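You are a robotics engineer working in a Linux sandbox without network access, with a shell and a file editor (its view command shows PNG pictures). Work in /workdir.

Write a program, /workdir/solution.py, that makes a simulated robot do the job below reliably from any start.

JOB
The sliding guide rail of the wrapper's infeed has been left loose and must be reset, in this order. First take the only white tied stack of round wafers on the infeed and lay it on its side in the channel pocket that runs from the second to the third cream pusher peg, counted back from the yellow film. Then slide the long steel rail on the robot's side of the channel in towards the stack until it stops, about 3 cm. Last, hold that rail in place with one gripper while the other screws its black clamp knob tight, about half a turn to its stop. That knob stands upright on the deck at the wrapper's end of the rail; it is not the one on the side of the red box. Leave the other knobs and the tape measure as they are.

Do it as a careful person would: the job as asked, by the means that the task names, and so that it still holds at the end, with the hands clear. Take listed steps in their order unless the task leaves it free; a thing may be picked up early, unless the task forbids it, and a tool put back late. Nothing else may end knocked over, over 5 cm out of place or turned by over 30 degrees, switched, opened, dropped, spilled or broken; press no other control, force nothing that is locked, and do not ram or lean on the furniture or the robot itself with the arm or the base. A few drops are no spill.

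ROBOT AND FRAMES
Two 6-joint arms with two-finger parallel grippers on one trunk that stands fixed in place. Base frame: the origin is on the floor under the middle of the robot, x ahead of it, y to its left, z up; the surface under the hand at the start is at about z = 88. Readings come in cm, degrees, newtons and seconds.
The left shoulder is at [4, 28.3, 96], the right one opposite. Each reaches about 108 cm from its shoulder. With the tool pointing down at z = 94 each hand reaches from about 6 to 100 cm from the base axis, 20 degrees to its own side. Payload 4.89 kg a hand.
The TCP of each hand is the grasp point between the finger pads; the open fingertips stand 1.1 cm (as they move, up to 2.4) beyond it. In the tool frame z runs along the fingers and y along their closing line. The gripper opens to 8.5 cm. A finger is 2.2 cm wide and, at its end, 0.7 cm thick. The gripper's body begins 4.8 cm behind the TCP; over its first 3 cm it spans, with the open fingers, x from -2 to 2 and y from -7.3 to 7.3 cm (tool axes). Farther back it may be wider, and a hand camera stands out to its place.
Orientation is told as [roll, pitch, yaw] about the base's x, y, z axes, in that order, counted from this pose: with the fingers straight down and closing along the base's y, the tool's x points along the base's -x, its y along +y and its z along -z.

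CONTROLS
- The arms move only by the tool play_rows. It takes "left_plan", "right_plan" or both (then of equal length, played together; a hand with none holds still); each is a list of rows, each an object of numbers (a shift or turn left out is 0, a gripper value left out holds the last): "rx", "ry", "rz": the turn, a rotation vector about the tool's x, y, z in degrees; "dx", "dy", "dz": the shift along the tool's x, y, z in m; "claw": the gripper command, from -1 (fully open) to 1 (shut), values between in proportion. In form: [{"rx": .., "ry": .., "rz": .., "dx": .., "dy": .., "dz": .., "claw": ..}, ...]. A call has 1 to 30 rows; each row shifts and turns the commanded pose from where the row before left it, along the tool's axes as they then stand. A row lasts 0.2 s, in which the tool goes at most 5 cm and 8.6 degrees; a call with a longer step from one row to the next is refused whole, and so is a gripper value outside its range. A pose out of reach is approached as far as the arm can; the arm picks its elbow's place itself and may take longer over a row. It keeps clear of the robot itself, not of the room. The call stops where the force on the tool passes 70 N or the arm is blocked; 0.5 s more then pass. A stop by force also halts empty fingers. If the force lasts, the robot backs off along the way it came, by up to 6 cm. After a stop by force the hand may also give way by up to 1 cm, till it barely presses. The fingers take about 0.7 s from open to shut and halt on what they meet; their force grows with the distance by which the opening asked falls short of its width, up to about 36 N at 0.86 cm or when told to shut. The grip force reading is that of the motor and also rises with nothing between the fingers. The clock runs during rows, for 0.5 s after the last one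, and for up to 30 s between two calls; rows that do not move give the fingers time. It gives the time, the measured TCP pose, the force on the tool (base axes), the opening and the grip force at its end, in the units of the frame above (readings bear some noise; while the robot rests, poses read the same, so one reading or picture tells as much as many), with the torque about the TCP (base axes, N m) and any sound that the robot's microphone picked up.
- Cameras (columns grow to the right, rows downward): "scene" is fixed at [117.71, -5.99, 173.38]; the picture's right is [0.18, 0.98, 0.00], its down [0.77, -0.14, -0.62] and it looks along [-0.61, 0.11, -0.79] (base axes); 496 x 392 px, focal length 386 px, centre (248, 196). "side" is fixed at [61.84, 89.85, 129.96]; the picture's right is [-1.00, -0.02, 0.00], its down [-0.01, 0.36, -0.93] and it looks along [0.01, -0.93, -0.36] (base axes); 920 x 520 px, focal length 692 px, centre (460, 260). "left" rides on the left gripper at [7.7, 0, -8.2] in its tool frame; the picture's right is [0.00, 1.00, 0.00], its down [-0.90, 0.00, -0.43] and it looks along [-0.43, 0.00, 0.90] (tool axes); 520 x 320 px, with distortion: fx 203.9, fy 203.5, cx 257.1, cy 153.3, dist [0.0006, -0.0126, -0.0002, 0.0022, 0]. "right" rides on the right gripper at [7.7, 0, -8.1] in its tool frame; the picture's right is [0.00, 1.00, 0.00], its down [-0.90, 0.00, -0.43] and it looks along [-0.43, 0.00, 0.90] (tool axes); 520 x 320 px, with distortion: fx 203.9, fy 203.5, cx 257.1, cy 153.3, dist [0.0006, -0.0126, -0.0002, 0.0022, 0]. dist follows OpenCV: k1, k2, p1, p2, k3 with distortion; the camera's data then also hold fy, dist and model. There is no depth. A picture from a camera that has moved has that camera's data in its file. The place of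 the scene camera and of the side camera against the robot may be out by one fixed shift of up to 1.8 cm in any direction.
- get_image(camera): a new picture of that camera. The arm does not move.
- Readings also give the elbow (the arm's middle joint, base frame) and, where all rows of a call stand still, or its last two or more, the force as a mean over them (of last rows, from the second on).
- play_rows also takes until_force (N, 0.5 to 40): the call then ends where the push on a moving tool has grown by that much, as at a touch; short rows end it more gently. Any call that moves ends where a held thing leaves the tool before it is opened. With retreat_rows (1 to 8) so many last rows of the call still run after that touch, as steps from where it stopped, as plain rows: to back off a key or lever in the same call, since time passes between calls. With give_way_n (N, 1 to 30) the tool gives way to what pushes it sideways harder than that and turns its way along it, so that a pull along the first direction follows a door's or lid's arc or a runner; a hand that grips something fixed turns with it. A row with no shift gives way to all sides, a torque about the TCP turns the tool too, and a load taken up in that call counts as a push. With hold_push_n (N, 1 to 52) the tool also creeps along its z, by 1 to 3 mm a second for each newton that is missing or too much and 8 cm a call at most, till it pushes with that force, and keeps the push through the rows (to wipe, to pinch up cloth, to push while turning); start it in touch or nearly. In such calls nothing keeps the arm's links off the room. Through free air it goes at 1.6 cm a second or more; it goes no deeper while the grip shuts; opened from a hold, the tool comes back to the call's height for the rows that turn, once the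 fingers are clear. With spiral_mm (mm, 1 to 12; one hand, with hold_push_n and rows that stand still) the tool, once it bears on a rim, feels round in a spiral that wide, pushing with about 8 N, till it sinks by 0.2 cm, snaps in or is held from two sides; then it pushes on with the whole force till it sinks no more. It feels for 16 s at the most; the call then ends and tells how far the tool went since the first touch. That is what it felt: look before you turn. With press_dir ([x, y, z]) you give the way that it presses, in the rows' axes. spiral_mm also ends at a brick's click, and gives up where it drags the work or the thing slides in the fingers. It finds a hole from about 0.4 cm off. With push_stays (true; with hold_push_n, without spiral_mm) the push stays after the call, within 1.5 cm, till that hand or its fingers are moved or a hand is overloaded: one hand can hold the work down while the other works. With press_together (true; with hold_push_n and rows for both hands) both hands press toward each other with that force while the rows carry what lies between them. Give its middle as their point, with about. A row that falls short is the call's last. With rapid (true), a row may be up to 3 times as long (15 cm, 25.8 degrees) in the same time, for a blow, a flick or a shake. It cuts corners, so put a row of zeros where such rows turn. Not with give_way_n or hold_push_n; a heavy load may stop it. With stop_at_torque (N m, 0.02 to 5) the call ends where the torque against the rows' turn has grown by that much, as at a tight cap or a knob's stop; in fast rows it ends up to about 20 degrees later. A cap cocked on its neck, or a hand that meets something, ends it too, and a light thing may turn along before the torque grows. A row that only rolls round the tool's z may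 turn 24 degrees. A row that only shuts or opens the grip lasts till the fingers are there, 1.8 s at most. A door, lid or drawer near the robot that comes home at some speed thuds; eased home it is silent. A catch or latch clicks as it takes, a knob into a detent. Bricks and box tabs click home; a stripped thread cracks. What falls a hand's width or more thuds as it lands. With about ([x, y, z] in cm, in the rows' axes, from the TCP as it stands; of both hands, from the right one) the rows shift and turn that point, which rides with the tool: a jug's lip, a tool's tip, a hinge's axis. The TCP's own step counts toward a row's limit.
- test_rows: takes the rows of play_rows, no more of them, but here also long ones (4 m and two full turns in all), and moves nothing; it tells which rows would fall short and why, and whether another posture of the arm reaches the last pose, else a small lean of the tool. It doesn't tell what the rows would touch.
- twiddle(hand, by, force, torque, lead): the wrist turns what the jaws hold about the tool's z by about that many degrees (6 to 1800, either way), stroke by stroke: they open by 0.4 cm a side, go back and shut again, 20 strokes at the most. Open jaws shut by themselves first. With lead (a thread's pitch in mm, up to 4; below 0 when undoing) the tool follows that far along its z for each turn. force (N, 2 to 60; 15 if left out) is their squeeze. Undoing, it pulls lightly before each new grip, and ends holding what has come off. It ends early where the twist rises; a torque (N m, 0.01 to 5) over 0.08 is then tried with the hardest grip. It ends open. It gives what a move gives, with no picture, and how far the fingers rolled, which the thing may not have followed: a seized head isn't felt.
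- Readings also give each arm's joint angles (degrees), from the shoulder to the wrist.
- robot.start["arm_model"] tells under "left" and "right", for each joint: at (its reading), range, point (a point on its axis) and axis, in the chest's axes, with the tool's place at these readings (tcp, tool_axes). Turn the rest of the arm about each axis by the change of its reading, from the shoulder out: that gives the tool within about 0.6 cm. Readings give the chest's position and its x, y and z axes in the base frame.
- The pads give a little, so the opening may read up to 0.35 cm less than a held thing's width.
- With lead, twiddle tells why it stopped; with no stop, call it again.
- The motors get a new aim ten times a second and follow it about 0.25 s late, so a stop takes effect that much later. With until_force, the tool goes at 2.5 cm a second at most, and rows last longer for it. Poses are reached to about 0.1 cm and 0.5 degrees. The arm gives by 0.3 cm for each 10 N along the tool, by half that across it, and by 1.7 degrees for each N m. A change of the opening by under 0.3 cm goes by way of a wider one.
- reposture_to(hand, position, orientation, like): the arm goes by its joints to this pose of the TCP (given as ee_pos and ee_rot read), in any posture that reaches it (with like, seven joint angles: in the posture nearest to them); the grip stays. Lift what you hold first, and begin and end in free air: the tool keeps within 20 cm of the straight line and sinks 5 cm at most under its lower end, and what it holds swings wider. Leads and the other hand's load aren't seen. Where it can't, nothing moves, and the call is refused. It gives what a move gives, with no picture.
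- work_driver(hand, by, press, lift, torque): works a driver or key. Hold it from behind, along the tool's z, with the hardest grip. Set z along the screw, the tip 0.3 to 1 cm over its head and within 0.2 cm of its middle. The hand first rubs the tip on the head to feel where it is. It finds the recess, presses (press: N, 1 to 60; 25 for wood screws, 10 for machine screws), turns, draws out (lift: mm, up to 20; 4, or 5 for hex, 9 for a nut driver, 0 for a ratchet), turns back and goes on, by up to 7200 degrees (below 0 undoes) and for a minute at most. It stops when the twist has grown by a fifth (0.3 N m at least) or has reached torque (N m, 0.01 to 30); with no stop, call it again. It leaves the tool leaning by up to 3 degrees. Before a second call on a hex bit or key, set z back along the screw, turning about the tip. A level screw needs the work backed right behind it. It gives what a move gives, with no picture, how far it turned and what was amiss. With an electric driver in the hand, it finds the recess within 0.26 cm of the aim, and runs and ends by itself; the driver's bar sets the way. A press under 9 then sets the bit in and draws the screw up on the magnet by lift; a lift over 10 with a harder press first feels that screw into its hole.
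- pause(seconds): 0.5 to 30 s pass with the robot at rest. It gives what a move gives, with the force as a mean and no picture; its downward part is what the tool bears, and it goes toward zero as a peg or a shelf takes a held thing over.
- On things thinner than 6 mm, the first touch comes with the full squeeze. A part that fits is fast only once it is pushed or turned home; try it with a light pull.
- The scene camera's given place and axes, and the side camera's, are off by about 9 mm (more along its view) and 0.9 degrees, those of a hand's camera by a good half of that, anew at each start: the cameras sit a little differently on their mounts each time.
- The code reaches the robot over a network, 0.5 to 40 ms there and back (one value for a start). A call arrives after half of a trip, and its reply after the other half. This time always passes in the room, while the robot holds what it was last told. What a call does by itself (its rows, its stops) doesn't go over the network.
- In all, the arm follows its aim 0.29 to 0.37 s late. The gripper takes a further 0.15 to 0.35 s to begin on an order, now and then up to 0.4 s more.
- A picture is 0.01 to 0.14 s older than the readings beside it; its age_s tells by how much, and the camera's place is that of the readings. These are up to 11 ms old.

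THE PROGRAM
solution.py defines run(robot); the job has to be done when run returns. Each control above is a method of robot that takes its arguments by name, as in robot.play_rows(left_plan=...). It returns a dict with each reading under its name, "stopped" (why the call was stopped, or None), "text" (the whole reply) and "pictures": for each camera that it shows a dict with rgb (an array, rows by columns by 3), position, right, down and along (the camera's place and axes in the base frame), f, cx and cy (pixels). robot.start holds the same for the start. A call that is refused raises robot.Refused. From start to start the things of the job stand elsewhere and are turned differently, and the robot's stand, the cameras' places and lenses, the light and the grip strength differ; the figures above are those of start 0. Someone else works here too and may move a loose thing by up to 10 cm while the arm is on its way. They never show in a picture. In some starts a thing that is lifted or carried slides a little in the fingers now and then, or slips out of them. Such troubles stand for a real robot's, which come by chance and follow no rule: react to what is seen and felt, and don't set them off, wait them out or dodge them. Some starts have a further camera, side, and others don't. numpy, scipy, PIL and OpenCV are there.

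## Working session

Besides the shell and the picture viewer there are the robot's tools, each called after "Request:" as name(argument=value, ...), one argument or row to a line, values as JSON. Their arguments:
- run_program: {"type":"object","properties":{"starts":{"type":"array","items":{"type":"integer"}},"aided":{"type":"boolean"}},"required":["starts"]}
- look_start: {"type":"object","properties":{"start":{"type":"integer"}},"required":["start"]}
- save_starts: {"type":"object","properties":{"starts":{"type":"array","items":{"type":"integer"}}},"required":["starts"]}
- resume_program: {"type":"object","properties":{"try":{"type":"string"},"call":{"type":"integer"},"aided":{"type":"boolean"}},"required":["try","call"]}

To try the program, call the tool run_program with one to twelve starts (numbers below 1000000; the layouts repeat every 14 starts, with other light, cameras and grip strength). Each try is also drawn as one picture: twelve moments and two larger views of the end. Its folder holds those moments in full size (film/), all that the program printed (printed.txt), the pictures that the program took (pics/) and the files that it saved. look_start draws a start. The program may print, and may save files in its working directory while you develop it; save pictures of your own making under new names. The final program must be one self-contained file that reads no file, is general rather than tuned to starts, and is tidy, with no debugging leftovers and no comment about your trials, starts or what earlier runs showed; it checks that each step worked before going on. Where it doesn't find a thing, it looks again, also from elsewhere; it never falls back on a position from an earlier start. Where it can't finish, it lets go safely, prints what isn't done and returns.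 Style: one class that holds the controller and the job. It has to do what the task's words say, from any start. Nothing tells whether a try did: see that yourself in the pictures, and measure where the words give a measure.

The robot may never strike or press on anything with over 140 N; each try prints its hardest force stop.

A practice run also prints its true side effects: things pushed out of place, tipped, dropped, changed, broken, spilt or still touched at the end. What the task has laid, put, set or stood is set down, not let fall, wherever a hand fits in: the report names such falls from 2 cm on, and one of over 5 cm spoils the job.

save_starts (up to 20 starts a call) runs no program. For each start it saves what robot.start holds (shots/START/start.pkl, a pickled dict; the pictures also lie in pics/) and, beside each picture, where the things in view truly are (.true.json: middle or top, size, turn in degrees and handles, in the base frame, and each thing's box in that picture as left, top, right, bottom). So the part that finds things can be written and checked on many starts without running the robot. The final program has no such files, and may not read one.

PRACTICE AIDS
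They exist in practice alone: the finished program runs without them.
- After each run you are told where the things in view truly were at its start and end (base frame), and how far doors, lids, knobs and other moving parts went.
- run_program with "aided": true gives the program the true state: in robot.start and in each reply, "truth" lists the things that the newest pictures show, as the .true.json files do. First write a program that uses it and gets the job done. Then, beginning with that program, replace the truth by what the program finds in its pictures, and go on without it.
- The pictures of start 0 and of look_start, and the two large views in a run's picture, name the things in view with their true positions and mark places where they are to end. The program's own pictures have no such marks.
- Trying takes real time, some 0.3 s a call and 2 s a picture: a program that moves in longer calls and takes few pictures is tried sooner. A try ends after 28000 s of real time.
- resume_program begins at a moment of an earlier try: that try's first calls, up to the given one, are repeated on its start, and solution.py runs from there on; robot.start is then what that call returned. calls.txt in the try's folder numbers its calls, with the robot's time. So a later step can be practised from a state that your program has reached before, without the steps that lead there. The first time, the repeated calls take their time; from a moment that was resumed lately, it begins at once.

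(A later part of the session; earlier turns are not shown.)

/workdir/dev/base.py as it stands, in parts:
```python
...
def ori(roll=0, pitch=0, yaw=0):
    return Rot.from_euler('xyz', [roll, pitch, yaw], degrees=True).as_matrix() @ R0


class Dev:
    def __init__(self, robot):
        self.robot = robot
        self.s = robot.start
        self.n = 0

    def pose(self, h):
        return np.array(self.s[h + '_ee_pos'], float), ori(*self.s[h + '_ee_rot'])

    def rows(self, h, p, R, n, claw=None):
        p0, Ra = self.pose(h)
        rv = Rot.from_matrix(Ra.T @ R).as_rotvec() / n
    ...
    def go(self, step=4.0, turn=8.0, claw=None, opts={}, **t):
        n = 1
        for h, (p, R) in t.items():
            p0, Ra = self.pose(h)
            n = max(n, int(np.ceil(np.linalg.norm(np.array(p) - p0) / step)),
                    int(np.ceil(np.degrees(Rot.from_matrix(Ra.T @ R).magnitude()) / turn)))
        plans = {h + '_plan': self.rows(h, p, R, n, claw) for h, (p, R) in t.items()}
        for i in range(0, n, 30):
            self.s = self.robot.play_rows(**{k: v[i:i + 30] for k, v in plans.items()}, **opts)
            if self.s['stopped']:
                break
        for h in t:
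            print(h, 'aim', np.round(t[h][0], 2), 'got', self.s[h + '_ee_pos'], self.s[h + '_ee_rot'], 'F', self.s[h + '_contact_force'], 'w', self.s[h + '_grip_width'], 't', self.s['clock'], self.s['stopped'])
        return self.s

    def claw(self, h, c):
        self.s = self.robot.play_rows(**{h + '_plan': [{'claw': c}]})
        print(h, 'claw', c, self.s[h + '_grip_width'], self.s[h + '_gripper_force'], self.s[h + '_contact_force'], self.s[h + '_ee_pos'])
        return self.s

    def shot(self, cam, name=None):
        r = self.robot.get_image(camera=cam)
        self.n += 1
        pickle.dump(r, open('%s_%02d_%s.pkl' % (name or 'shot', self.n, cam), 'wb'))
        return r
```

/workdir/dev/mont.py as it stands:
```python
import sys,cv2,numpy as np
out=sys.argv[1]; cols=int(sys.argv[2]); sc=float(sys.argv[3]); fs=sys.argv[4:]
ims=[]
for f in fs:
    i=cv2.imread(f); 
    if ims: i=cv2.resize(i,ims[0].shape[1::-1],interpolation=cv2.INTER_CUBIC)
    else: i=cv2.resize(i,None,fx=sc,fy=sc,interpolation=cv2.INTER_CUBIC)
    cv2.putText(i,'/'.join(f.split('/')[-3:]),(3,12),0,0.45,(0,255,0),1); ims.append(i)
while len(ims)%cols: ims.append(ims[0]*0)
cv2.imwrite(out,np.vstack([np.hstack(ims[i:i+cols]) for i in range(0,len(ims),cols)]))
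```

Request:
run_program(
  starts=[0],
  aided=true,
)

```text
start 0: the program ran to its end; ended at 96 s after 63 calls; force stops 0; side effects: none; picture: runs/003_start0/film.png
truly, at the start (base frame, cm): fanned tied wafer stack middle [80.0, 39.6, 91.6], turned -90.0 degrees; head feed pocket top [80.0, -8.7, 88.0], turned -90.0 degrees; sliding guide rail middle [69.7, 41.2, 90.3], slid to 3.0 (shut 0.0, open 3.0); head clamp knob middle [62.8, -35.0, 90.6], turned to 170.0 degrees (shut 0.0, open 180.0); tape measure middle [47.0, 17.6, 91.3], turned -90.0 degrees; chain pusher middle [80.0, 23.5, 88.2], slid to -0.0 (shut -10.4, open 0.4); chain pusher middle [80.0, -19.5, 88.2], slid to -0.0 (shut -10.4, open 0.4)
truly, at the end (base frame, cm): fanned tied wafer stack middle [80.0, 39.6, 91.6], turned -90.0 degrees; head feed pocket top [80.0, -8.7, 88.0], turned -90.0 degrees; sliding guide rail middle [72.7, 41.2, 90.3], slid to -0.0 (shut 0.0, open 3.0); head clamp knob middle [62.8, -35.0, 90.6], turned to 170.0 degrees (shut 0.0, open 180.0); chain pusher middle [80.0, -19.5, 88.2], slid to -0.0 (shut -10.4, open 0.4); tape measure middle [47.0, 17.6, 91.3], turned -90.0 degrees; chain pusher middle [80.0, -41.0, 88.2], slid to -0.0 (shut -10.4, open 0.4); chain pusher middle [80.0, 2.0, 88.2], slid to -0.0 (shut -10.4, open 0.4); former width knob middle [68.6, -60.0, 94.0], turned to 0.0 degrees (shut 0.0, open 270.0); chain pusher middle [80.0, 23.5, 88.2], slid to -0.0 (shut -10.4, open 0.4); former cheek middle [75.4, -59.3, 92.4], slid to 0.0 (shut 0.0, open 1.2)
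truly, parts that move: sliding guide rail slides from 0 (shut) to 30 (open) mm: 30 at the start, -0 to 30 on the way, -0 at the end; head clamp knob turns from 0 (shut) to 180 (open) degrees: 170 at the start, 170 to 170 on the way, 170 at the end; chain pusher slides from -104 (shut) to 4 (open) mm: -0 at the start, -0 to -0 on the way, -0 at the end; former width knob turns from 0 (shut) to 270 (open) degrees: 0 at the start, 0 to 0 on the way, 0 at the end; former cheek slides from 0 (shut) to 12 (open) mm: 0 at the start, 0 to 0 on the way, 0 at the end; heater switch turns from 0 (shut) to 60 (open) degrees: 60 at the start, 60 to 60 on the way, 60 at the end; start button slides from 0 (shut) to 5 (open) mm: -0 at the start, -0 to -0 on the way, -0 at the end; unwind roller turns from 0 (shut) to 360 (open) degrees: -0.1 at the start, -0.1 to -0.1 on the way, -0.1 at the end
ne
right aim [63.9 -8.  91.5] got [63.94, -7.99, 91.45] [0.0, -0.1, 0.0] F [-1.4, -0.5, -0.8] w 0.0 t 77.2 None
right aim [64.3 -8.  91.5] got [64.32, -8.08, 91.5] [0.0, -0.1, 0.0] F [-0.1, -0.1, 0.4] w 0.0 t 78.3 None
right aim [64.7 -8.  91.5] got [64.76, -7.83, 91.57] [0.0, -0.1, 0.0] F [-0.2, 0.0, 0.0] w 0.0 t 79.4 None
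right aim [65.1 -8.  91.5] got [65.02, -7.99, 91.58] [0.0, -0.1, 0.0] F [1.1, -0.1, 0.8] w 0.0 t 80.5 None
right aim [65.5 -8.  91.5] got [65.41, -8.01, 91.45] [0.0, 0.1, 0.0] F [-6.9, 0.2, 1.9] w 0.0 t 81.8 None
right aim [65.9 -8.  91.5] got [65.56, -7.99, 91.47] [-0.1, 0.1, 0.0] F [-13.9, -1.2, 1.9] w 0.0 t 83.1 None
right aim [66.3 -8.  91.5] got [66.29, -8.0, 91.46] [-0.1, 0.1, 0.0] F [-14.0, -1.2, -0.1] w 0.0 t 84.6 None
right aim [66.7 -8.  91.5] got [66.62, -8.0, 91.45] [-0.1, 0.1, 0.0] F [-13.5, -2.1, 0.2] w 0.0 t 85.9 None
right aim [67.1 -8.  91.5] got [67.09, -7.99, 91.47] [0.1, 0.1, 0.0] F [-14.5, -0.3, 0.3] w 0.0 t 87.2 None
right aim [67.5 -8.  91.5] got [67.47, -7.99, 91.45] [0.2, 0.1, 0.0] F [-13.8, -0.3, -2.3] w 0.0 t 88.5 None
right aim [67.9 -8.  91.5] got [67.97, -7.99, 91.45] [0.2, 0.1, 0.1] F [-14.0, -1.4, -2.1] w 0.0 t 89.8 None
right aim [68.3 -8.  91.5] got [68.35, -7.99, 91.46] [0.1, 0.1, 0.1] F [-14.0, 0.4, -3.3] w 0.0 t 91.0 None
right aim [68.7 -8.  91.5] got [68.4, -8.0, 91.46] [0.1, 0.2, 0.1] F [-22.8, -1.4, -2.9] w 0.0 t 92.1 None
right aim [69.1 -8.  91.5] got [68.41, -7.99, 91.47] [-0.4, 0.3, -0.2] F [-44.3, -5.1, -1.6] w 0.0 t 93.6 None
clock: 93.6
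left_ee_pos: [51.49, 21.84, 118.79]
left_ee_rot: [0.0, -0.1, 0.0]
left_contact_force: [0.4, 0.4, 0.0]
left_wrist_torque: [0.0, -0.02, 0.02]
left_grip_width: 8.52
left_gripper_force: 0.1
left_joint angles: [8.2, -1.2, 0.0, 84.7, 83.5, 90.0, 8.2]
left_elbow: [4.52, 41.37, 138.25]
right_ee_pos: [68.41, -7.99, 91.47]
right_ee_rot: [-0.4, 0.3, -0.2]
right_contact_force: [-44.3, -5.1, -1.6]
right_wrist_torque: [0.24, -0.07, 0.01]
right_grip_width: 0.0
right_gripper_force: 26.0
right_joint angles: [17.8, 34.5, 0.0, 78.6, 112.6, 90.3, 18.0]
right_elbow: [28.53, -34.07, 131.04]
right joints allow a turn about the tool's z of: [150.0, -190.0]
chest position: [-0.08, -0.01, 96.0]
chest axes: [[1.0, 0.0, 0.0012], [0.0, 1.0, 0.0001], [-0.0012, -0.0001, 1.0]]
right aim [62.8 -8.  91.5] got [64.21, -7.98, 91.82] [-0.1, -1.0, -0.2] F [-1.6, 1.0, -0.2] w 0.0 t 94.7 None
right aim [ 66 -20 105] got [66.03, -20.0, 104.84] [0.3, -0.1, -0.1] F [0.3, 0.2, 0.9] w 0.0 t 96.4 None
```

```bash
cd /workdir; grep -E -A1 "TOUCH|claw" runs/003*/printed.txt | cut -c1-260; grep "91.5\] got" runs/003*/printed.txt | tail -18 | cut -c1-150
```

```text
right claw 1 0.0 19.9 [-0.1, 0.5, 0.4] [51.06, -23.14, 121.12]
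right aim [60 -8 98] got [60.01, -8.13, 97.9] [-0.1, 0.1, 0.0] F [0.1, 0.5, 0.0] w 0.0 t 4.1 None
--
TOUCH right aim [60 -8 88] got [59.96, -7.82, 90.39] [0.0, 0.0, 0.0] F [-0.3, 0.0, 0.5] w 0.0 t 7.7 stopped in row 10 (right hand): the force on the tool changed by as much as was asked; the commanded pose now lies on the row's line, as far along as the tool g
   rest [59.96, -7.82, 90.39] [0.9, -0.1, 0.0] [3.0]
--
TOUCH right aim [68.  -8.  91.5] got [65.38, -7.95, 91.42] [0.0, 0.0, 0.0] F [0.4, -0.6, 0.5] w 0.0 t 13.2 stopped in row 11 (right hand): the force on the tool changed by as much as was asked; the commanded pose now lies on the row's line, as far along as the
   rest [65.37, -7.95, 91.43] [-0.3, 0.3, -1.1] [3.0]
--
TOUCH right aim [69.7 -8.  92. ] got [69.7, -8.01, 94.9] [-0.3, 0.3, 0.0] F [-0.7, -0.1, 0.7] w 0.0 t 21.4 stopped in row 16 (right hand): the force on the tool changed by as much as was asked; the commanded pose now lies on the row's line, as far along as the
   rest [69.7, -8.01, 94.9] [-0.5, -0.3, 0.6] [3.0]
--
TOUCH right aim [87 -8 92] got [86.94, -7.99, 94.89] [0.0, -0.1, 0.0] F [-0.9, 0.6, 0.8] w 0.0 t 29.2 stopped in row 17 (right hand): the force on the tool changed by as much as was asked; the commanded pose now lies on the row's line, as far along as the tool
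   rest [86.94, -7.98, 94.89] [-0.3, -0.5, 1.1] [3.0]
--
TOUCH right aim [78 -8 88] got [78.22, -8.04, 90.37] [-0.1, 0.3, 0.0] F [-0.5, -0.5, 0.1] w 0.0 t 36.2 stopped in row 10 (right hand): the force on the tool changed by as much as was asked; the commanded pose now lies on the row's line, as far along as the too
   rest [78.15, -8.01, 90.4] [-0.1, -0.3, 0.1] [3.0]
--
TOUCH right aim [85.  -8.  91.5] got [82.99, -7.93, 91.44] [-0.1, -0.1, 0.0] F [-0.4, -0.3, 0.3] w 0.0 t 42.6 stopped in row 15 (right hand): the force on the tool changed by as much as was asked; the commanded pose now lies on the row's line, as far along as 
   rest [82.99, -7.93, 91.44] [-1.2, -0.1, 0.1] [3.0]
--
TOUCH right aim [85 -8 94] got [83.01, -8.1, 94.06] [-0.2, 0.2, 0.0] F [-1.1, 0.2, -0.6] w 0.0 t 48.9 stopped in row 14 (right hand): the force on the tool changed by as much as was asked; the commanded pose now lies on the row's line, as far along as the tool
   rest [83.01, -8.1, 94.09] [0.2, 0.1, 0.1] [3.0]
--
TOUCH right aim [71 -8 92] got [74.09, -8.0, 91.9] [-0.1, -0.1, 0.0] F [0.5, 0.1, -0.1] w 0.0 t 57.2 stopped in row 20 (right hand): the force on the tool changed by as much as was asked; the commanded pose now lies on the row's line, as far along as the tool 
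   rest [74.09, -8.0, 91.9] [1.1, -0.2, -0.2] [3.0]
--
TOUCH right aim [ 62.8 -35.   91. ] got [63.19, -35.07, 94.07] [0.0, 0.1, 0.0] F [0.5, 0.3, 0.1] w 0.0 t 68.3 stopped in row 19 (right hand): the force on the tool changed by as much as was asked; the commanded pose now lies on the row's line, as far along as 
   rest [63.18, -35.07, 94.08] [-0.5, -0.3, 0.6] [3.0]
right aim [80.  -8.  91.5] got [79.91, -7.95, 91.3] [0.4, 0.1, 0.0] F [-0.4, -0.9, 0.8] w 0.0 t 44.6 None
right aim [62.8 -8.  91.5] got [62.74, -7.9, 91.39] [0.0, -0.1, 0.0] F [0.5, 0.4, 1.0] w 0.0 t 74.5 None
right aim [63.5 -8.  91.5] got [63.63, -8.04, 91.55] [0.1, 0.4, 0.0] F [0.7, 0.2, -0.3] w 0.0 t 76.0 None
right aim [63.9 -8.  91.5] got [63.94, -7.99, 91.45] [0.0, -0.1, 0.0] F [-1.4, -0.5, -0.8] w 0.0 t 77.2 None
right aim [64.3 -8.  91.5] got [64.32, -8.08, 91.5] [0.0, -0.1, 0.0] F [-0.1, -0.1, 0.4] w 0.0 t 78.3 None
right aim [64.7 -8.  91.5] got [64.76, -7.83, 91.57] [0.0, -0.1, 0.0] F [-0.2, 0.0, 0.0] w 0.0 t 79.4 None
right aim [65.1 -8.  91.5] got [65.02, -7.99, 91.58] [0.0, -0.1, 0.0] F [1.1, -0.1, 0.8] w 0.0 t 80.5 None
right aim [65.5 -8.  91.5] got [65.41, -8.01, 91.45] [0.0, 0.1, 0.0] F [-6.9, 0.2, 1.9] w 0.0 t 81.8 None
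right aim [65.9 -8.  91.5] got [65.56, -7.99, 91.47] [-0.1, 0.1, 0.0] F [-13.9, -1.2, 1.9] w 0.0 t 83.1 None
right aim [66.3 -8.  91.5] got [66.29, -8.0, 91.46] [-0.1, 0.1, 0.0] F [-14.0, -1.2, -0.1] w 0.0 t 84.6 None
right aim [66.7 -8.  91.5] got [66.62, -8.0, 91.45] [-0.1, 0.1, 0.0] F [-13.5, -2.1, 0.2] w 0.0 t 85.9 None
right aim [67.1 -8.  91.5] got [67.09, -7.99, 91.47] [0.1, 0.1, 0.0] F [-14.5, -0.3, 0.3] w 0.0 t 87.2 None
right aim [67.5 -8.  91.5] got [67.47, -7.99, 91.45] [0.2, 0.1, 0.0] F [-13.8, -0.3, -2.3] w 0.0 t 88.5 None
right aim [67.9 -8.  91.5] got [67.97, -7.99, 91.45] [0.2, 0.1, 0.1] F [-14.0, -1.4, -2.1] w 0.0 t 89.8 None
right aim [68.3 -8.  91.5] got [68.35, -7.99, 91.46] [0.1, 0.1, 0.1] F [-14.0, 0.4, -3.3] w 0.0 t 91.0 None
right aim [68.7 -8.  91.5] got [68.4, -8.0, 91.46] [0.1, 0.2, 0.1] F [-22.8, -1.4, -2.9] w 0.0 t 92.1 None
right aim [69.1 -8.  91.5] got [68.41, -7.99, 91.47] [-0.4, 0.3, -0.2] F [-44.3, -5.1, -1.6] w 0.0 t 93.6 None
right aim [62.8 -8.  91.5] got [64.21, -7.98, 91.82] [-0.1, -1.0, -0.2] F [-1.6, 1.0, -0.2] w 0.0 t 94.7 None
```

```bash
cd /workdir; python3 - <<'E'
s=open('dev/base.py').read()
s=s.replace("        self.n = 0\n","        self.n = 0\n        self.cmd = {h: self.meas(h) for h in ('left', 'right')}\n")
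s=s.replace("    def pose(self, h):\n","    def pose(self, h):\n        return self.cmd[h]\n\n    def meas(self, h):\n")
s=s.replace("        for h in t:\n            print(h,","        for h in t:\n            self.cmd[h] = self.meas(h) if self.s['stopped'] else (np.array(t[h][0], float), t[h][1])\n            print(h,")
open('dev/base.py','w').write(s)
E
cat > dev/e3.py <<'E'
def run(robot):
    d = Dev(robot)
    d.go(left=([61.8, 55, 114], ori(0, 0, 90)))
    d.shot('side')
    d.claw('left', -0.72); d.shot('side')
    d.claw('left', -1)
    d.go(left=([61.8, 55, 114], ori(0, 0, 0))); d.shot('side')
    d.go(left=([69.75, 7, 100], ori(0, 0, 90)))
    d.claw('right', 1)
    def touch(p, q, f=5, R=ori()):
        d.go(right=(p, R))
        print('TOUCH', end=' ')
        d.go(right=(q, R), step=0.15, opts=dict(until_force=f))
        d.go(right=(p, R))
    d.go(right=([76, -19.5, 100], ori()))
    touch([80, -19.5, 98], [80, -19.5, 94], 2)
    d.go(right=([77, -19.5, 98], ori()))
    touch([77, -19.5, 93], [79.5, -19.5, 93], 2)
    d.go(right=([77, -19.5, 98], ori()))
    d.go(right=([80, -23, 98], ori()))
    touch([80, -23, 93], [80, -20, 93], 2)
    d.go(right=([80, -23, 100], ori()))
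    d.go(right=([62.8, -35, 100], ori(0, 0, 90)))
    d.claw('right', -0.3)
    # rail
    d.go(left=([69.75, 7, 92.2], ori(0, 0, 90)), step=0.5, opts=dict(until_force=8))
    d.claw('left', 1)
    d.go(left=([73.2, 7, 92.2], ori(0, 0, 90)), step=0.2, opts=dict(until_force=30))
    d.s = robot.pause(seconds=0.5); print(d.s['left_contact_force'], d.s['left_ee_pos'])
    d.go(right=([62.8, -35, 92.0], ori(0, 0, 90)), step=0.5, opts=dict(until_force=8))
    d.shot('right')
    d.claw('right', 1)
    d.shot('right')
    for i in range(1, 22):
        s = d.go(right=([62.8, -35, 92.0], ori(0, 0, 90 - 10 * i)), turn=5)
        print('   TQ', 10 * i, s['right_wrist_torque'], s['right_gripper_force'], s['left_contact_force'], [t.get('now') for t in s.get('truth', []) if 'head clamp' in t['name']], [l for l in s['text'].split('\n') if 'sound' in l or 'heard' in l])
        if abs(s['right_wrist_torque'][2]) > 1.0: break
    d.shot('right')
    d.claw('right', -0.3); d.claw('left', -1)
    d.go(right=([62.8, -35, 104], d.cmd['right'][1]), left=([72.75, 7, 104], ori(0, 0, 90)))
    d.shot('right'); d.shot('left')
E
cat dev/base.py dev/e3.py > solution.py
```

```text
(no output)
```

Request:
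run_program(
  starts=[0],
  aided=true,
)

```text
start 0: the program ran to its end; ended at 92 s after 60 calls; force stops 0; side effects: none; picture: runs/004_start0/film.png
truly, at the start (base frame, cm): fanned tied wafer stack middle [80.0, 39.6, 91.6], turned -90.0 degrees; head feed pocket top [80.0, -8.7, 88.0], turned -90.0 degrees; sliding guide rail middle [69.7, 41.2, 90.3], slid to 3.0 (shut 0.0, open 3.0); head clamp knob middle [62.8, -35.0, 90.6], turned to 170.0 degrees (shut 0.0, open 180.0); tape measure middle [47.0, 17.6, 91.3], turned -90.0 degrees; chain pusher middle [80.0, 23.5, 88.2], slid to -0.0 (shut -10.4, open 0.4); chain pusher middle [80.0, -19.5, 88.2], slid to -0.0 (shut -10.4, open 0.4)
truly, at the end (base frame, cm): fanned tied wafer stack middle [80.0, 39.6, 91.6], turned -90.0 degrees; head feed pocket top [80.0, -8.7, 88.0], turned -90.0 degrees; sliding guide rail middle [72.7, 41.2, 90.3], slid to 0.0 (shut 0.0, open 3.0); head clamp knob middle [62.8, -35.0, 90.6], turned to -0.0 degrees (shut 0.0, open 180.0); chain pusher middle [80.0, 2.0, 88.2], slid to -0.0 (shut -10.4, open 0.4); chain pusher middle [80.0, 23.5, 88.2], slid to -0.0 (shut -10.4, open 0.4); chain pusher middle [80.0, -41.0, 88.2], slid to -0.0 (shut -10.4, open 0.4); chain carrier middle [80.5, 11.6, 79.4], slid to 0.0 (shut -122.3, open 89.0); chain carrier middle [80.5, 2.0, 79.4], slid to 0.0 (shut -132.0, open 79.3); chain pusher middle [80.0, -19.5, 88.2], slid to 0.0 (shut -10.4, open 0.4); former cheek middle [75.4, -59.3, 92.4], slid to 0.0 (shut 0.0, open 1.2); tape measure middle [47.0, 17.6, 91.3], turned -90.0 degrees; chain carrier middle [80.5, 23.5, 79.4], slid to 0.0 (shut -110.4, open 100.8); chain carrier middle [80.4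, -9.9, 79.4], slid to 0.0 (shut -143.8, open 67.5); heater switch middle [45.0, -61.0, 94.1], turned to 60.0 degrees (shut 0.0, open 60.0); unwind roller middle [80.0, -60.0, 122.5], turned to -0.1 degrees (shut 0.0, open 360.0)
truly, parts that move: sliding guide rail slides from 0 (shut) to 30 (open) mm: 30 at the start, -0 to 30 on the way, 0 at the end; head clamp knob turns from 0 (shut) to 180 (open) degrees: 170 at the start, -0 to 170 on the way, -0 at the end; chain pusher slides from -104 (shut) to 4 (open) mm: -0 at the start, -0 to -0 on the way, 0 at the end; former cheek slides from 0 (shut) to 12 (open) mm: 0 at the start, 0 to 0 on the way, 0 at the end; former width knob turns from 0 (shut) to 270 (open) degrees: 0 at the start, 0 to 0 on the way, 0 at the end; unwind roller turns from 0 (shut) to 360 (open) degrees: -0.1 at the start, -0.1 to -0.1 on the way, -0.1 at the end; heater switch turns from 0 (shut) to 60 (open) degrees: 60 at the start, 60 to 60 on the way, 60 at the end; start button slides from 0 (shut) to 5 (open) mm: -0 at the start, -0 to -0 on the way, -0 at the end
.6 [-8.9, -0.5, 0.1] [79.8] []
right aim [ 62.8 -35.   92. ] got [62.78, -34.93, 91.95] [-0.1, -0.1, -9.8] F [1.7, 3.3, 0.0] w 3.82 t 74.0 None
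   TQ 100 [0.69, -0.3, 0.12] 35.2 [-6.9, 0.1, 0.2] [69.6] []
right aim [ 62.8 -35.   92. ] got [62.79, -34.94, 91.95] [0.0, 0.0, -19.8] F [1.0, 3.4, -0.1] w 3.82 t 75.3 None
   TQ 110 [-0.6, 0.42, 0.07] 35.1 [-9.3, 1.0, 3.5] [59.7] []
right aim [ 62.8 -35.   92. ] got [62.81, -34.94, 91.95] [-0.1, 0.0, -29.8] F [2.3, 3.3, -0.3] w 3.82 t 76.5 None
   TQ 120 [0.29, -0.28, 0.1] 34.8 [-9.9, 0.4, -0.4] [49.6] []
right aim [ 62.8 -35.   92. ] got [62.82, -34.94, 91.96] [-0.2, -0.1, -39.8] F [1.2, 0.4, -0.4] w 3.82 t 77.8 None
   TQ 130 [-0.01, -0.09, 0.17] 35.0 [-8.5, 0.1, 2.1] [39.6] []
right aim [ 62.8 -35.   92. ] got [62.83, -34.95, 91.97] [-0.1, -0.1, -49.4] F [3.2, 4.9, 0.6] w 3.82 t 79.1 None
   TQ 140 [-0.39, 0.7, 0.26] 35.6 [-11.0, 1.0, 4.0] [30.0] []
right aim [ 62.8 -35.   92. ] got [62.85, -34.94, 91.96] [-0.2, -0.1, -59.4] F [1.4, 1.4, 1.2] w 3.82 t 80.2 None
   TQ 150 [-0.22, 0.72, 0.38] 35.4 [-10.1, 0.5, 3.5] [20.2] []
right aim [ 62.8 -35.   92. ] got [62.85, -34.95, 91.96] [-0.2, 0.0, -69.1] F [1.3, -0.9, 0.3] w 3.85 t 81.5 None
   TQ 160 [0.17, -0.72, 0.52] 36.0 [-6.8, 0.3, 0.4] [10.9] []
right aim [ 62.8 -35.   92. ] got [62.85, -34.95, 91.96] [0.0, 0.0, -78.7] F [5.3, 2.1, 0.3] w 3.85 t 82.6 None
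   TQ 170 [0.01, -0.54, 0.67] 35.5 [-6.9, 0.2, 0.4] [1.8] []
right aim [ 62.8 -35.   92. ] got [62.81, -34.98, 91.96] [-0.2, 0.1, -88.6] F [1.5, 2.6, -0.4] w 3.9 t 83.7 None
   TQ 180 [0.05, -0.04, 0.76] 35.8 [-8.0, 0.8, 2.9] [-0.0] []
right aim [ 62.8 -35.   92. ] got [62.72, -35.07, 91.94] [0.0, 0.1, -99.1] F [-1.3, -1.2, -0.6] w 3.83 t 85.0 None
   TQ 190 [0.01, -0.31, 0.51] 35.9 [-10.3, 1.6, 3.2] [-0.0] []
right aim [ 62.8 -35.   92. ] got [62.74, -35.03, 91.92] [-0.1, 0.1, -108.4] F [-1.6, 0.4, -0.4] w 3.83 t 86.1 None
   TQ 200 [0.22, 0.36, 0.79] 35.8 [-9.1, -0.1, 0.9] [-0.0] []
right aim [ 62.8 -35.   92. ] got [62.8, -35.01, 91.89] [-0.2, 0.1, -118.6] F [1.0, -0.2, 0.5] w 3.88 t 87.2 None
   TQ 210 [-0.11, -0.29, 0.68] 35.8 [-7.6, 0.1, 2.8] [-0.0] []
right claw -0.3 5.54 0.0 [0.3, 0.6, 0.1] [62.78, -35.01, 91.91]
left claw -1 8.55 0.1 [0.6, -0.8, -0.5] [72.74, 7.14, 92.09]
right aim [ 62.8 -35.  104. ] got [62.67, -34.83, 103.73] [-0.1, 0.1, -119.8] F [-0.5, -0.6, 0.0] w 5.54 t 92.3 None
left aim [ 72.75   7.   104.  ] got [72.63, 7.14, 103.98] [0.2, -0.1, 90.0] F [0.4, -0.3, -0.8] w 8.55 t 92.3 None
```

```bash
cd /workdir; grep -E "TOUCH|claw|TQ|92.2\]|^\[" runs/004*/printed.txt | cut -c1-170; ls runs/004*/pics/*side.png; python3 - <<'E'
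import cv2,glob,numpy as np
fs=sorted(glob.glob('/workdir/runs/004*/pics/*side.png'))[1:]
cv2.imwrite('/tmp/a.png',np.hstack([cv2.resize(cv2.imread(f)[0:370,270:650],None,fx=1.6,fy=1.6) for f in fs]))
E
```

```text
left claw -0.72 7.32 0.1 [0.5, -0.6, -0.4] [61.71, 54.85, 114.1]
left claw -1 8.52 0.0 [0.6, -0.4, -0.5] [61.71, 54.85, 114.1]
right claw 1 0.0 29.0 [-0.3, -0.2, 0.6] [51.05, -23.15, 121.13]
TOUCH right aim [ 80.  -19.5  94. ] got [79.98, -19.45, 94.18] [0.0, 0.0, 0.0] F [1.0, 0.2, 0.5] w 0.0 t 24.3 stopped in row 27 (right hand): the force on the tool change
TOUCH right aim [ 79.5 -19.5  93. ] got [78.39, -19.48, 93.02] [0.0, 0.0, 0.0] F [-0.7, 0.5, 0.9] w 0.0 t 30.1 stopped in row 12 (right hand): the force on the tool chang
TOUCH right aim [ 80 -20  93] got [79.96, -21.12, 93.0] [0.0, 0.0, 0.0] F [0.9, -0.8, 1.1] w 0.0 t 38.0 stopped in row 15 (right hand): the force on the tool changed by a
right claw -0.3 5.52 0.0 [-0.9, -0.4, -0.5] [62.83, -35.0, 99.93]
left claw 1 6.49 35.9 [4.8, -1.0, 2.9] [69.74, 7.18, 92.31]
left aim [73.2  7.  92.2] got [72.64, 7.15, 92.3] [0.4, -0.3, 90.0] F [-13.7, 1.2, 4.7] w 6.49 t 54.9 None
[-10.3, 0.2, -0.2] [72.74, 7.14, 92.27]
right claw 1 3.84 35.7 [-5.8, 0.8, 2.7] [62.72, -35.03, 92.01]
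   TQ 10 [0.13, 0.63, 0.13] 35.5 [-7.5, -0.4, 0.3] [160.2] []
   TQ 20 [0.04, 0.13, 0.1] 36.2 [-7.3, -0.4, 2.7] [150.1] []
   TQ 30 [0.28, 0.22, 0.1] 35.6 [-9.0, -0.3, -0.2] [139.9] []
   TQ 40 [0.52, 0.63, 0.12] 35.3 [-6.6, -0.1, 0.5] [130.0] []
   TQ 50 [0.09, 0.14, 0.12] 35.5 [-6.7, 0.0, 2.0] [119.6] []
   TQ 60 [0.49, 0.19, 0.08] 35.7 [-8.9, 0.3, 0.1] [109.8] []
   TQ 70 [0.75, 0.21, 0.11] 34.9 [-6.9, -0.2, -0.1] [99.8] []
   TQ 80 [-0.81, -0.05, 0.03] 35.5 [-9.5, 1.4, 3.5] [89.8] []
   TQ 90 [0.46, -0.08, 0.09] 34.6 [-8.9, -0.5, 0.1] [79.8] []
   TQ 100 [0.69, -0.3, 0.12] 35.2 [-6.9, 0.1, 0.2] [69.6] []
   TQ 110 [-0.6, 0.42, 0.07] 35.1 [-9.3, 1.0, 3.5] [59.7] []
   TQ 120 [0.29, -0.28, 0.1] 34.8 [-9.9, 0.4, -0.4] [49.6] []
   TQ 130 [-0.01, -0.09, 0.17] 35.0 [-8.5, 0.1, 2.1] [39.6] []
   TQ 140 [-0.39, 0.7, 0.26] 35.6 [-11.0, 1.0, 4.0] [30.0] []
   TQ 150 [-0.22, 0.72, 0.38] 35.4 [-10.1, 0.5, 3.5] [20.2] []
   TQ 160 [0.17, -0.72, 0.52] 36.0 [-6.8, 0.3, 0.4] [10.9] []
   TQ 170 [0.01, -0.54, 0.67] 35.5 [-6.9, 0.2, 0.4] [1.8] []
   TQ 180 [0.05, -0.04, 0.76] 35.8 [-8.0, 0.8, 2.9] [-0.0] []
   TQ 190 [0.01, -0.31, 0.51] 35.9 [-10.3, 1.6, 3.2] [-0.0] []
   TQ 200 [0.22, 0.36, 0.79] 35.8 [-9.1, -0.1, 0.9] [-0.0] []
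   TQ 210 [-0.11, -0.29, 0.68] 35.8 [-7.6, 0.1, 2.8] [-0.0] []
right claw -0.3 5.54 0.0 [0.3, 0.6, 0.1] [62.78, -35.01, 91.91]
left claw -1 8.55 0.1 [0.6, -0.8, -0.5] [72.74, 7.14, 92.09]
runs/004_start0/pics/000_side.png
runs/004_start0/pics/002_side.png
runs/004_start0/pics/004_side.png
runs/004_start0/pics/008_side.png
```

View /tmp/a.png

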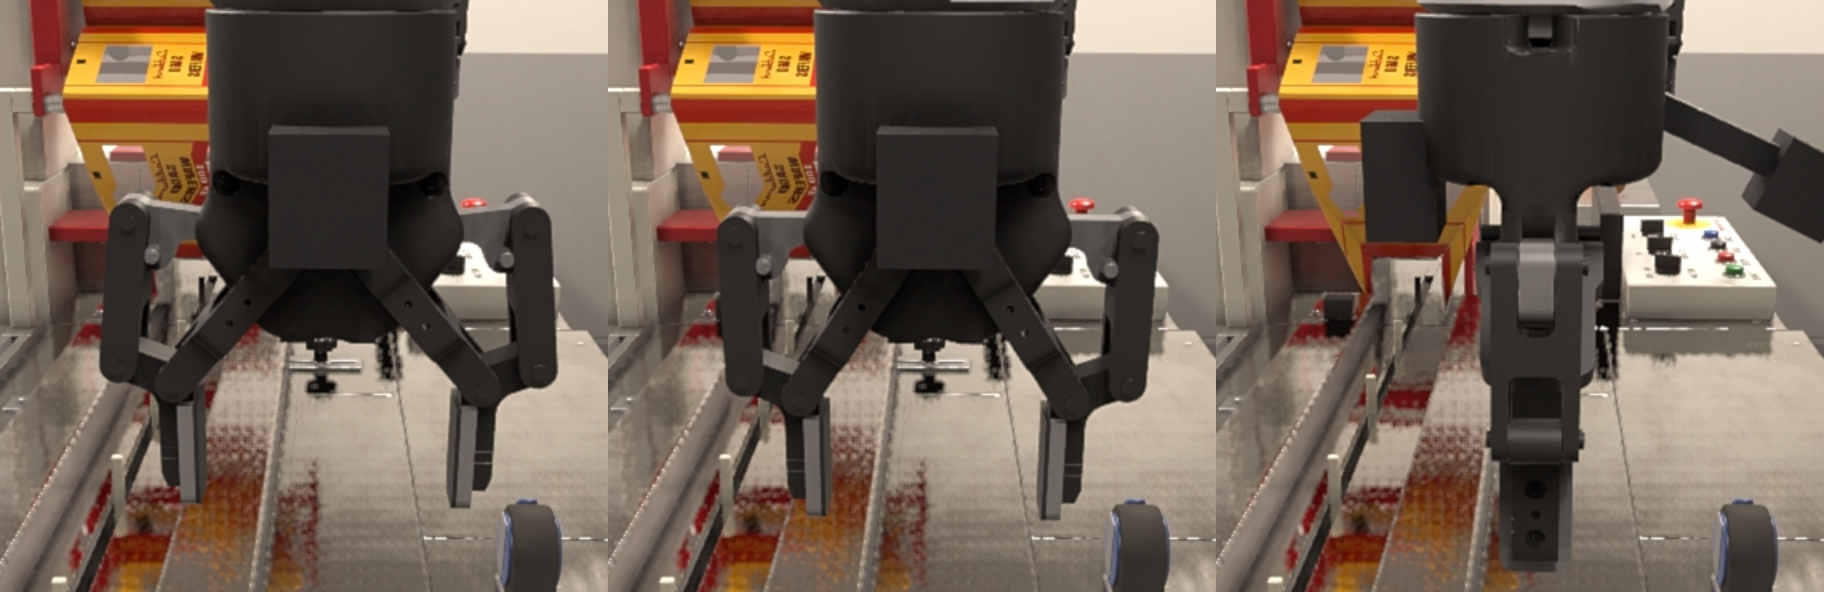

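```bash
cd /workdir; cat > dev/e4.py <<'E'
def run(robot):
    d = Dev(robot)
    d.claw('right', 1)
    R = ori(0, 0, 90)
    d.go(right=([78, -10, 99], R))
    for h in (0.25, 0.5, 0.8, 1.1, 1.5, 2.0, 2.6, 3.2, 3.8, 4.2):
        z = 94.9 - h
        d.go(right=([80, -10, z], R))
        d.go(right=([84, -10, z], R), step=0.15, opts=dict(until_force=3))
        print('PROFILE', round(94.9 - d.s['right_ee_pos'][2], 2), round(84.1 - d.s['right_ee_pos'][0], 2))
        d.go(right=([80, -10, z], R))
    d.go(right=([78, -10, 102], R))
    d.go(right=([55, -30, 115], ori()))
    # leaning grasp
    th = np.radians(20)
    R = Rot.from_rotvec([0, -th, 0]).as_matrix() @ ori(0, 0, 90)
    c = np.array([80, 39.6, 91.6])
    d.go(left=(c - R[:, 2] * 12, R)); d.shot('left')
    d.go(left=(c - R[:, 2] * 5, R)); d.shot('left')
    d.go(left=(c + R[:, 2] * 1, R), step=0.2, opts=dict(until_force=4))
    t = (np.array(d.s['left_ee_pos']) - c) @ R[:, 2]
    print('TOUCH t', t, d.s['left_contact_force'], d.s['left_wrist_torque'])
    d.shot('side'); d.shot('left')
    d.go(left=(c + R[:, 2] * (t - 0.2), R))
    d.claw('left', 1)
    d.s = robot.pause(seconds=0.5); print('GRIP', d.s['left_contact_force'], d.s['left_grip_width'])
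    p = d.cmd['left'][0]
    d.go(left=(p + [-0.3, 0, 5], R), step=1)
    d.s = robot.pause(seconds=1); print('LIFT', d.s['left_contact_force'], d.s['left_grip_width'], d.s['truth'][0])
    d.shot('left'); d.shot('side')
    q = p + [-3, -48.3, 5]
    d.go(left=(p + [-3, 0, 5], R), step=1)
    d.go(left=(q, R), step=2)
    d.go(left=(q + [2.7, 0, 0], R), step=1)
    d.shot('left')
    d.go(left=(q + [2.7, 0, -5.5], R), step=0.25, opts=dict(until_force=5))
    d.claw('left', -1)
    d.go(left=(d.cmd['left'][0] - R[:, 2] * 10, R), step=1)
    d.shot('left'); d.shot('side')
    print(robot.test_rows(left_plan=[dict(dz=0.3), dict(dx=0.01)]))
    d.go(left=([95, -20, 115], ori(0, 0, 90))); print(d.s['text'][:700])
    d.go(left=([65, 0, 115], ori(0, 0, 90)))
E
cat dev/base.py dev/e4.py > solution.py
```

```text
(no output)
```

Request:
run_program(
  starts=[0],
  aided=true,
)

```text
start 0: the program ran to its end; ended at 117 s after 60 calls; force stops 0; side effects: none; picture: runs/005_start0/film.png
truly, at the start (base frame, cm): fanned tied wafer stack middle [80.0, 39.6, 91.6], turned -90.0 degrees; head feed pocket top [80.0, -8.7, 88.0], turned -90.0 degrees; sliding guide rail middle [69.7, 41.2, 90.3], slid to 3.0 (shut 0.0, open 3.0); head clamp knob middle [62.8, -35.0, 90.6], turned to 170.0 degrees (shut 0.0, open 180.0); tape measure middle [47.0, 17.6, 91.3], turned -90.0 degrees; chain pusher middle [80.0, 23.5, 88.2], slid to -0.0 (shut -10.4, open 0.4); chain pusher middle [80.0, -19.5, 88.2], slid to -0.0 (shut -10.4, open 0.4)
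truly, at the end (base frame, cm): fanned tied wafer stack middle [80.0, -8.6, 91.6], turned -90.0 degrees; head feed pocket top [80.0, -8.7, 88.0], turned -90.0 degrees; sliding guide rail middle [69.7, 41.2, 90.3], slid to 3.0 (shut 0.0, open 3.0); head clamp knob middle [62.8, -35.0, 90.6], turned to 170.0 degrees (shut 0.0, open 180.0); tape measure middle [47.0, 17.6, 91.3], turned -90.0 degrees; chain pusher middle [80.0, 2.0, 88.2], slid to -0.0 (shut -10.4, open 0.4); chain pusher middle [80.0, 23.5, 88.2], slid to -0.0 (shut -10.4, open 0.4); chain carrier middle [80.5, 11.6, 79.4], slid to 0.0 (shut -122.3, open 89.0); chain carrier middle [80.5, 23.5, 79.4], slid to 0.0 (shut -110.4, open 100.8); chain pusher middle [80.0, -19.5, 88.2], slid to -0.0 (shut -10.4, open 0.4); chain pusher middle [80.0, -41.0, 88.2], slid to -0.0 (shut -10.4, open 0.4); heater switch middle [45.0, -61.0, 94.1], turned to 60.0 degrees (shut 0.0, open 60.0); former width knob middle [68.6, -60.0, 94.0], turned to 0.0 degrees (shut 0.0, open 270.0); unwind roller middle [80.0, -60.0, 122.5], turned to -0.1 degrees (shut 0.0, open 360.0); start button middle [36.0, -60.0, 93.7], slid to -0.0 (shut 0.0, open 0.5); chain carrier middle [80.5, 33.1, 79.4], slid to 0.0 (shut -100.8, open 110.4)
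truly, parts that move: sliding guide rail slides from 0 (shut) to 30 (open) mm: 30 at the start, 30 to 30 on the way, 30 at the end; head clamp knob turns from 0 (shut) to 180 (open) degrees: 170 at the start, 170 to 170 on the way, 170 at the end; chain pusher slides from -104 (shut) to 4 (open) mm: -0 at the start, -0 to -0 on the way, -0 at the end; heater switch turns from 0 (shut) to 60 (open) degrees: 60 at the start, 60 to 60 on the way, 60 at the end; former width knob turns from 0 (shut) to 270 (open) degrees: 0 at the start, 0 to 0 on the way, 0 at the end; unwind roller turns from 0 (shut) to 360 (open) degrees: -0.1 at the start, -0.1 to -0.1 on the way, -0.1 at the end; start button slides from 0 (shut) to 5 (open) mm: -0 at the start, -0 to -0 on the way, -0 at the end; former cheek slides from 0 (shut) to 12 (open) mm: 0 at the start, 0 to 0 on the way, 0 at the end
, -19.5, 79.4], 'moves': 'slides', 'axis': [0.0, -1.0, 0.0], 'now': 0.0, 'shut_open': [-153.4, 57.8]}, {'name': 'chain carrier', 'centre': [80.5, 11.6, 79.4], 'moves': 'slides', 'axis': [0.0, -1.0, 0.0], 'now': 0.0, 'shut_open': [-122.3, 89.0]}, {'name': 'chain pusher', 'centre': [80.0, 23.5, 88.2], 'moves': 'slides', 'axis': [0.0, 0.0, 1.0], 'now': -0.0, 'shut_open': [-10.4, 0.4]}, {'name': 'chain pusher', 'centre': [80.0, -41.0, 88.2], 'moves': 'slides', 'axis': [0.0, 0.0, 1.0], 'now': -0.0, 'shut_open': [-10.4, 0.4]}, {'name': 'heater switch', 'centre': [45.0, -61.0, 94.1], 'handles': [[45.0, -61.0, 94.8]], 'moves': 'turns', 'axis': [0.0, 0.0, -1.0], 'pivot': [45.0, -61.0, 93.0], 'now': 60.0, 'shut_open': [0.0, 60.0]}, {'name': 'former width knob', 'centre': [68.6, -60.0, 94.0], 'handles': [[68.2, -60.0, 94.0]], 'moves': 'turns', 'axis': [-1.0, 0.0, 0.0], 'pivot': [71.3, -60.0, 94.0], 'now':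 0.0, 'shut_open': [0.0, 270.0]}, {'name': 'chain carrier', 'centre': [80.5, 23.5, 79.4], 'moves': 'slides', 'axis': [0.0, -1.0, 0.0], 'now': 0.0, 'shut_open': [-110.4, 100.8]}, {'name': 'unwind roller', 'centre': [80.0, -60.0, 122.5], 'moves': 'turns', 'axis': [1.0, 0.0, 0.0], 'pivot': [80.0, -60.0, 122.5], 'now': -0.1, 'shut_open': [0.0, 360.0]}, {'name': 'tape measure', 'centre': [47.0, 17.6, 91.3], 'size': [7.2, 3.2, 6.7], 'yaw': -90.0, 'tilt': 1, 'foot_top_z': [88.0, 94.7]}, {'name': 'start button', 'centre': [36.0, -60.0, 93.7], 'handles': [[36.0, -60.0, 94.4]], 'moves': 'slides', 'axis': [0.0, 0.0, -1.0], 'now': -0.0, 'shut_open': [0.0, 0.5]}], 'pictures': {}}
left aim [ 95 -20 115] got [80.62, -11.44, 104.92] [-15.1, 0.1, 90.0] F [-0.4, 0.8, -0.3] w 8.53 t 113.7 None
clock: 113.7
left_ee_pos: [80.62, -11.44, 104.92]
left_ee_rot: [-15.1, 0.1, 90.0]
left_contact_force: [-0.4, 0.8, -0.3]
left_wrist_torque: [-0.02, -0.01, 0.01]
left_grip_width: 8.53
left_gripper_force: 0.0
left_joint angles: [29.1, 66.7, 0.0, 3.6, 83.6, 97.2, 118.3]
left_elbow: [39.95, 22.32, 112.55]
left hand out of reach, approached as far as the arm can: row 2 (row 2: joint 3 at its end (1 is at the shoulder); short by 1.2 cm and 1.0 degrees)
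right_ee_pos: [55.02, -30.03, 115.01]
right_ee_rot: [0.0, 0.3, 0.1]
right_contact_force: [0.6, 0.1, 0.2]
right_wrist_torque: [0.03, 0.01, -0.03]
right_grip_width: 0.0
right_gripper_force: 19.8
right_joint angles: [-1.7, -0.6, 0.0, 89.5, 88.6, 90.0, -
left aim [ 65   0 115] got [51.59, 8.61, 97.32] [-15.3, 0.2, 90.0] F [0.4, -0.2, 0.1] w 8.53 t 116.6 None
```

```bash
cd /workdir; grep -E "PROFILE|TOUCH|claw|GRIP|LIFT" runs/005*/printed.txt | cut -c1-270;  grep -E "^left aim|^\{" runs/005*/printed.txt | cut -c1-700; python3 dev/mont.py /tmp/a.png 3 1.2 $(ls runs/005*/pics/*left.png | tail -6)
```

```text
right claw 1 0.0 19.9 [-0.1, 0.5, 0.4] [51.06, -23.14, 121.12]
PROFILE 0.18 0.6
PROFILE 0.58 0.63
PROFILE 0.76 1.12
PROFILE 0.98 1.22
PROFILE 1.62 1.27
PROFILE 2.01 1.26
PROFILE 2.56 1.27
PROFILE 3.17 1.32
PROFILE 3.84 1.39
PROFILE 4.16 1.98
TOUCH t -0.36820747829033124 [-0.8, -1.2, 1.5] [0.0, -0.06, -0.07]
left claw 1 7.39 35.4 [-1.7, -0.1, 8.9] [79.86, 39.57, 92.54]
GRIP [-1.6, 0.1, 8.3] 7.39
LIFT [-0.1, 0.3, -0.5] 7.39 {'name': 'fanned tied wafer stack', 'centre': [79.8, 39.6, 96.2], 'size': [9.0, 7.4, 7.4], 'yaw': -90.0, 'tilt': 2, 'foot_top_z': [92.4, 100.0]}
left claw -1 8.53 0.1 [-0.4, 0.3, -0.1] [79.36, -8.65, 92.54]
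left aim [ 75.9   39.6  102.88] got [75.81, 39.6, 102.75] [-20.0, -0.1, 90.1] F [-0.4, -0.6, -0.4] w 8.52 t 80.1 None
left aim [78.29 39.6  96.3 ] got [78.07, 39.42, 96.14] [-20.0, -0.2, 90.1] F [-0.4, 0.0, 0.1] w 8.52 t 81.2 None
left aim [80.34 39.6  90.66] got [79.94, 39.59, 91.97] [-20.2, -0.1, 90.0] F [-0.8, -1.2, 1.5] w 8.52 t 87.1 stopped in row 26 (left hand): the force on the tool changed by as much as was asked; the commanded pose now lies on the row's line, as far along as the tool got
left aim [79.81 39.6  92.13] got [79.82, 39.54, 92.06] [-20.1, -0.2, 90.1] F [0.6, -0.1, 0.8] w 8.52 t 88.1 None
left aim [79.51 39.6  97.13] got [79.5, 39.61, 97.07] [-19.9, -0.1, 90.0] F [0.6, 0.0, -0.4] w 7.39 t 93.2 None
left aim [76.81 39.6  97.13] got [76.79, 39.58, 97.17] [-19.9, -0.1, 90.0] F [-0.2, 0.3, -0.4] w 7.39 t 96.2 None
left aim [76.81 -8.7  97.13] got [76.86, -8.75, 97.24] [-19.9, 0.1, 90.1] F [-0.2, 0.1, -0.3] w 7.39 t 102.0 None
left aim [79.51 -8.7  97.13] got [79.5, -8.69, 97.23] [-19.8, 0.3, 90.1] F [-0.2, 0.2, -2.4] w 7.39 t 103.3 None
left aim [79.51 -8.7  91.63] got [79.36, -8.65, 92.54] [-20.0, 0.0, 90.1] F [-0.7, 0.2, 0.7] w 7.39 t 108.4 stopped in row 22 (left hand): the force on the tool changed by as much as was asked; the commanded pose now lies on the row's line, as far along as the tool got
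left aim [ 75.94  -8.65 101.94] got [75.95, -8.59, 101.86] [-20.0, 0.0, 90.1] F [1.7, 0.1, 0.3] w 8.53 t 112.2 None
{'stopped': None, 'text': 'every row is in reach', 'every row is in reach': '', 'truth': [{'name': 'fanned tied wafer stack', 'centre': [80.0, -8.6, 91.6], 'size': [9.0, 7.4, 7.4], 'yaw': -90.0, 'tilt': 7, 'foot_top_z': [87.5, 95.7]}, {'name': 'head feed pocket', 'top': [80.0, -8.7, 88.0], 'size': [19.6, 7.8], 'yaw': -90.0}, {'name': 'sliding guide rail', 'centre': [69.7, 41.2, 90.3], 'handles': [[69.8, 5.0, 91.0]], 'moves': 'slides', 'axis': [-1.0, 0.0, 0.0], 'now': 3.0, 'shut_open': [0.0, 3.0]}, {'name': 'head clamp knob', 'centre': [62.8, -35.0, 90.6], 'handles': [[62.8, -35.0, 90.9]], 'moves': 'turns', 'axis': [0.0, 0.0, 1.0], 'pivot': [62.8, -35.0, 88.0], 'now': 170.0, 'shut_open': [0.0
left aim [ 95 -20 115] got [80.62, -11.44, 104.92] [-15.1, 0.1, 90.0] F [-0.4, 0.8, -0.3] w 8.53 t 113.7 None
left aim [ 65   0 115] got [51.59, 8.61, 97.32] [-15.3, 0.2, 90.0] F [0.4, -0.2, 0.1] w 8.53 t 116.6 None
```

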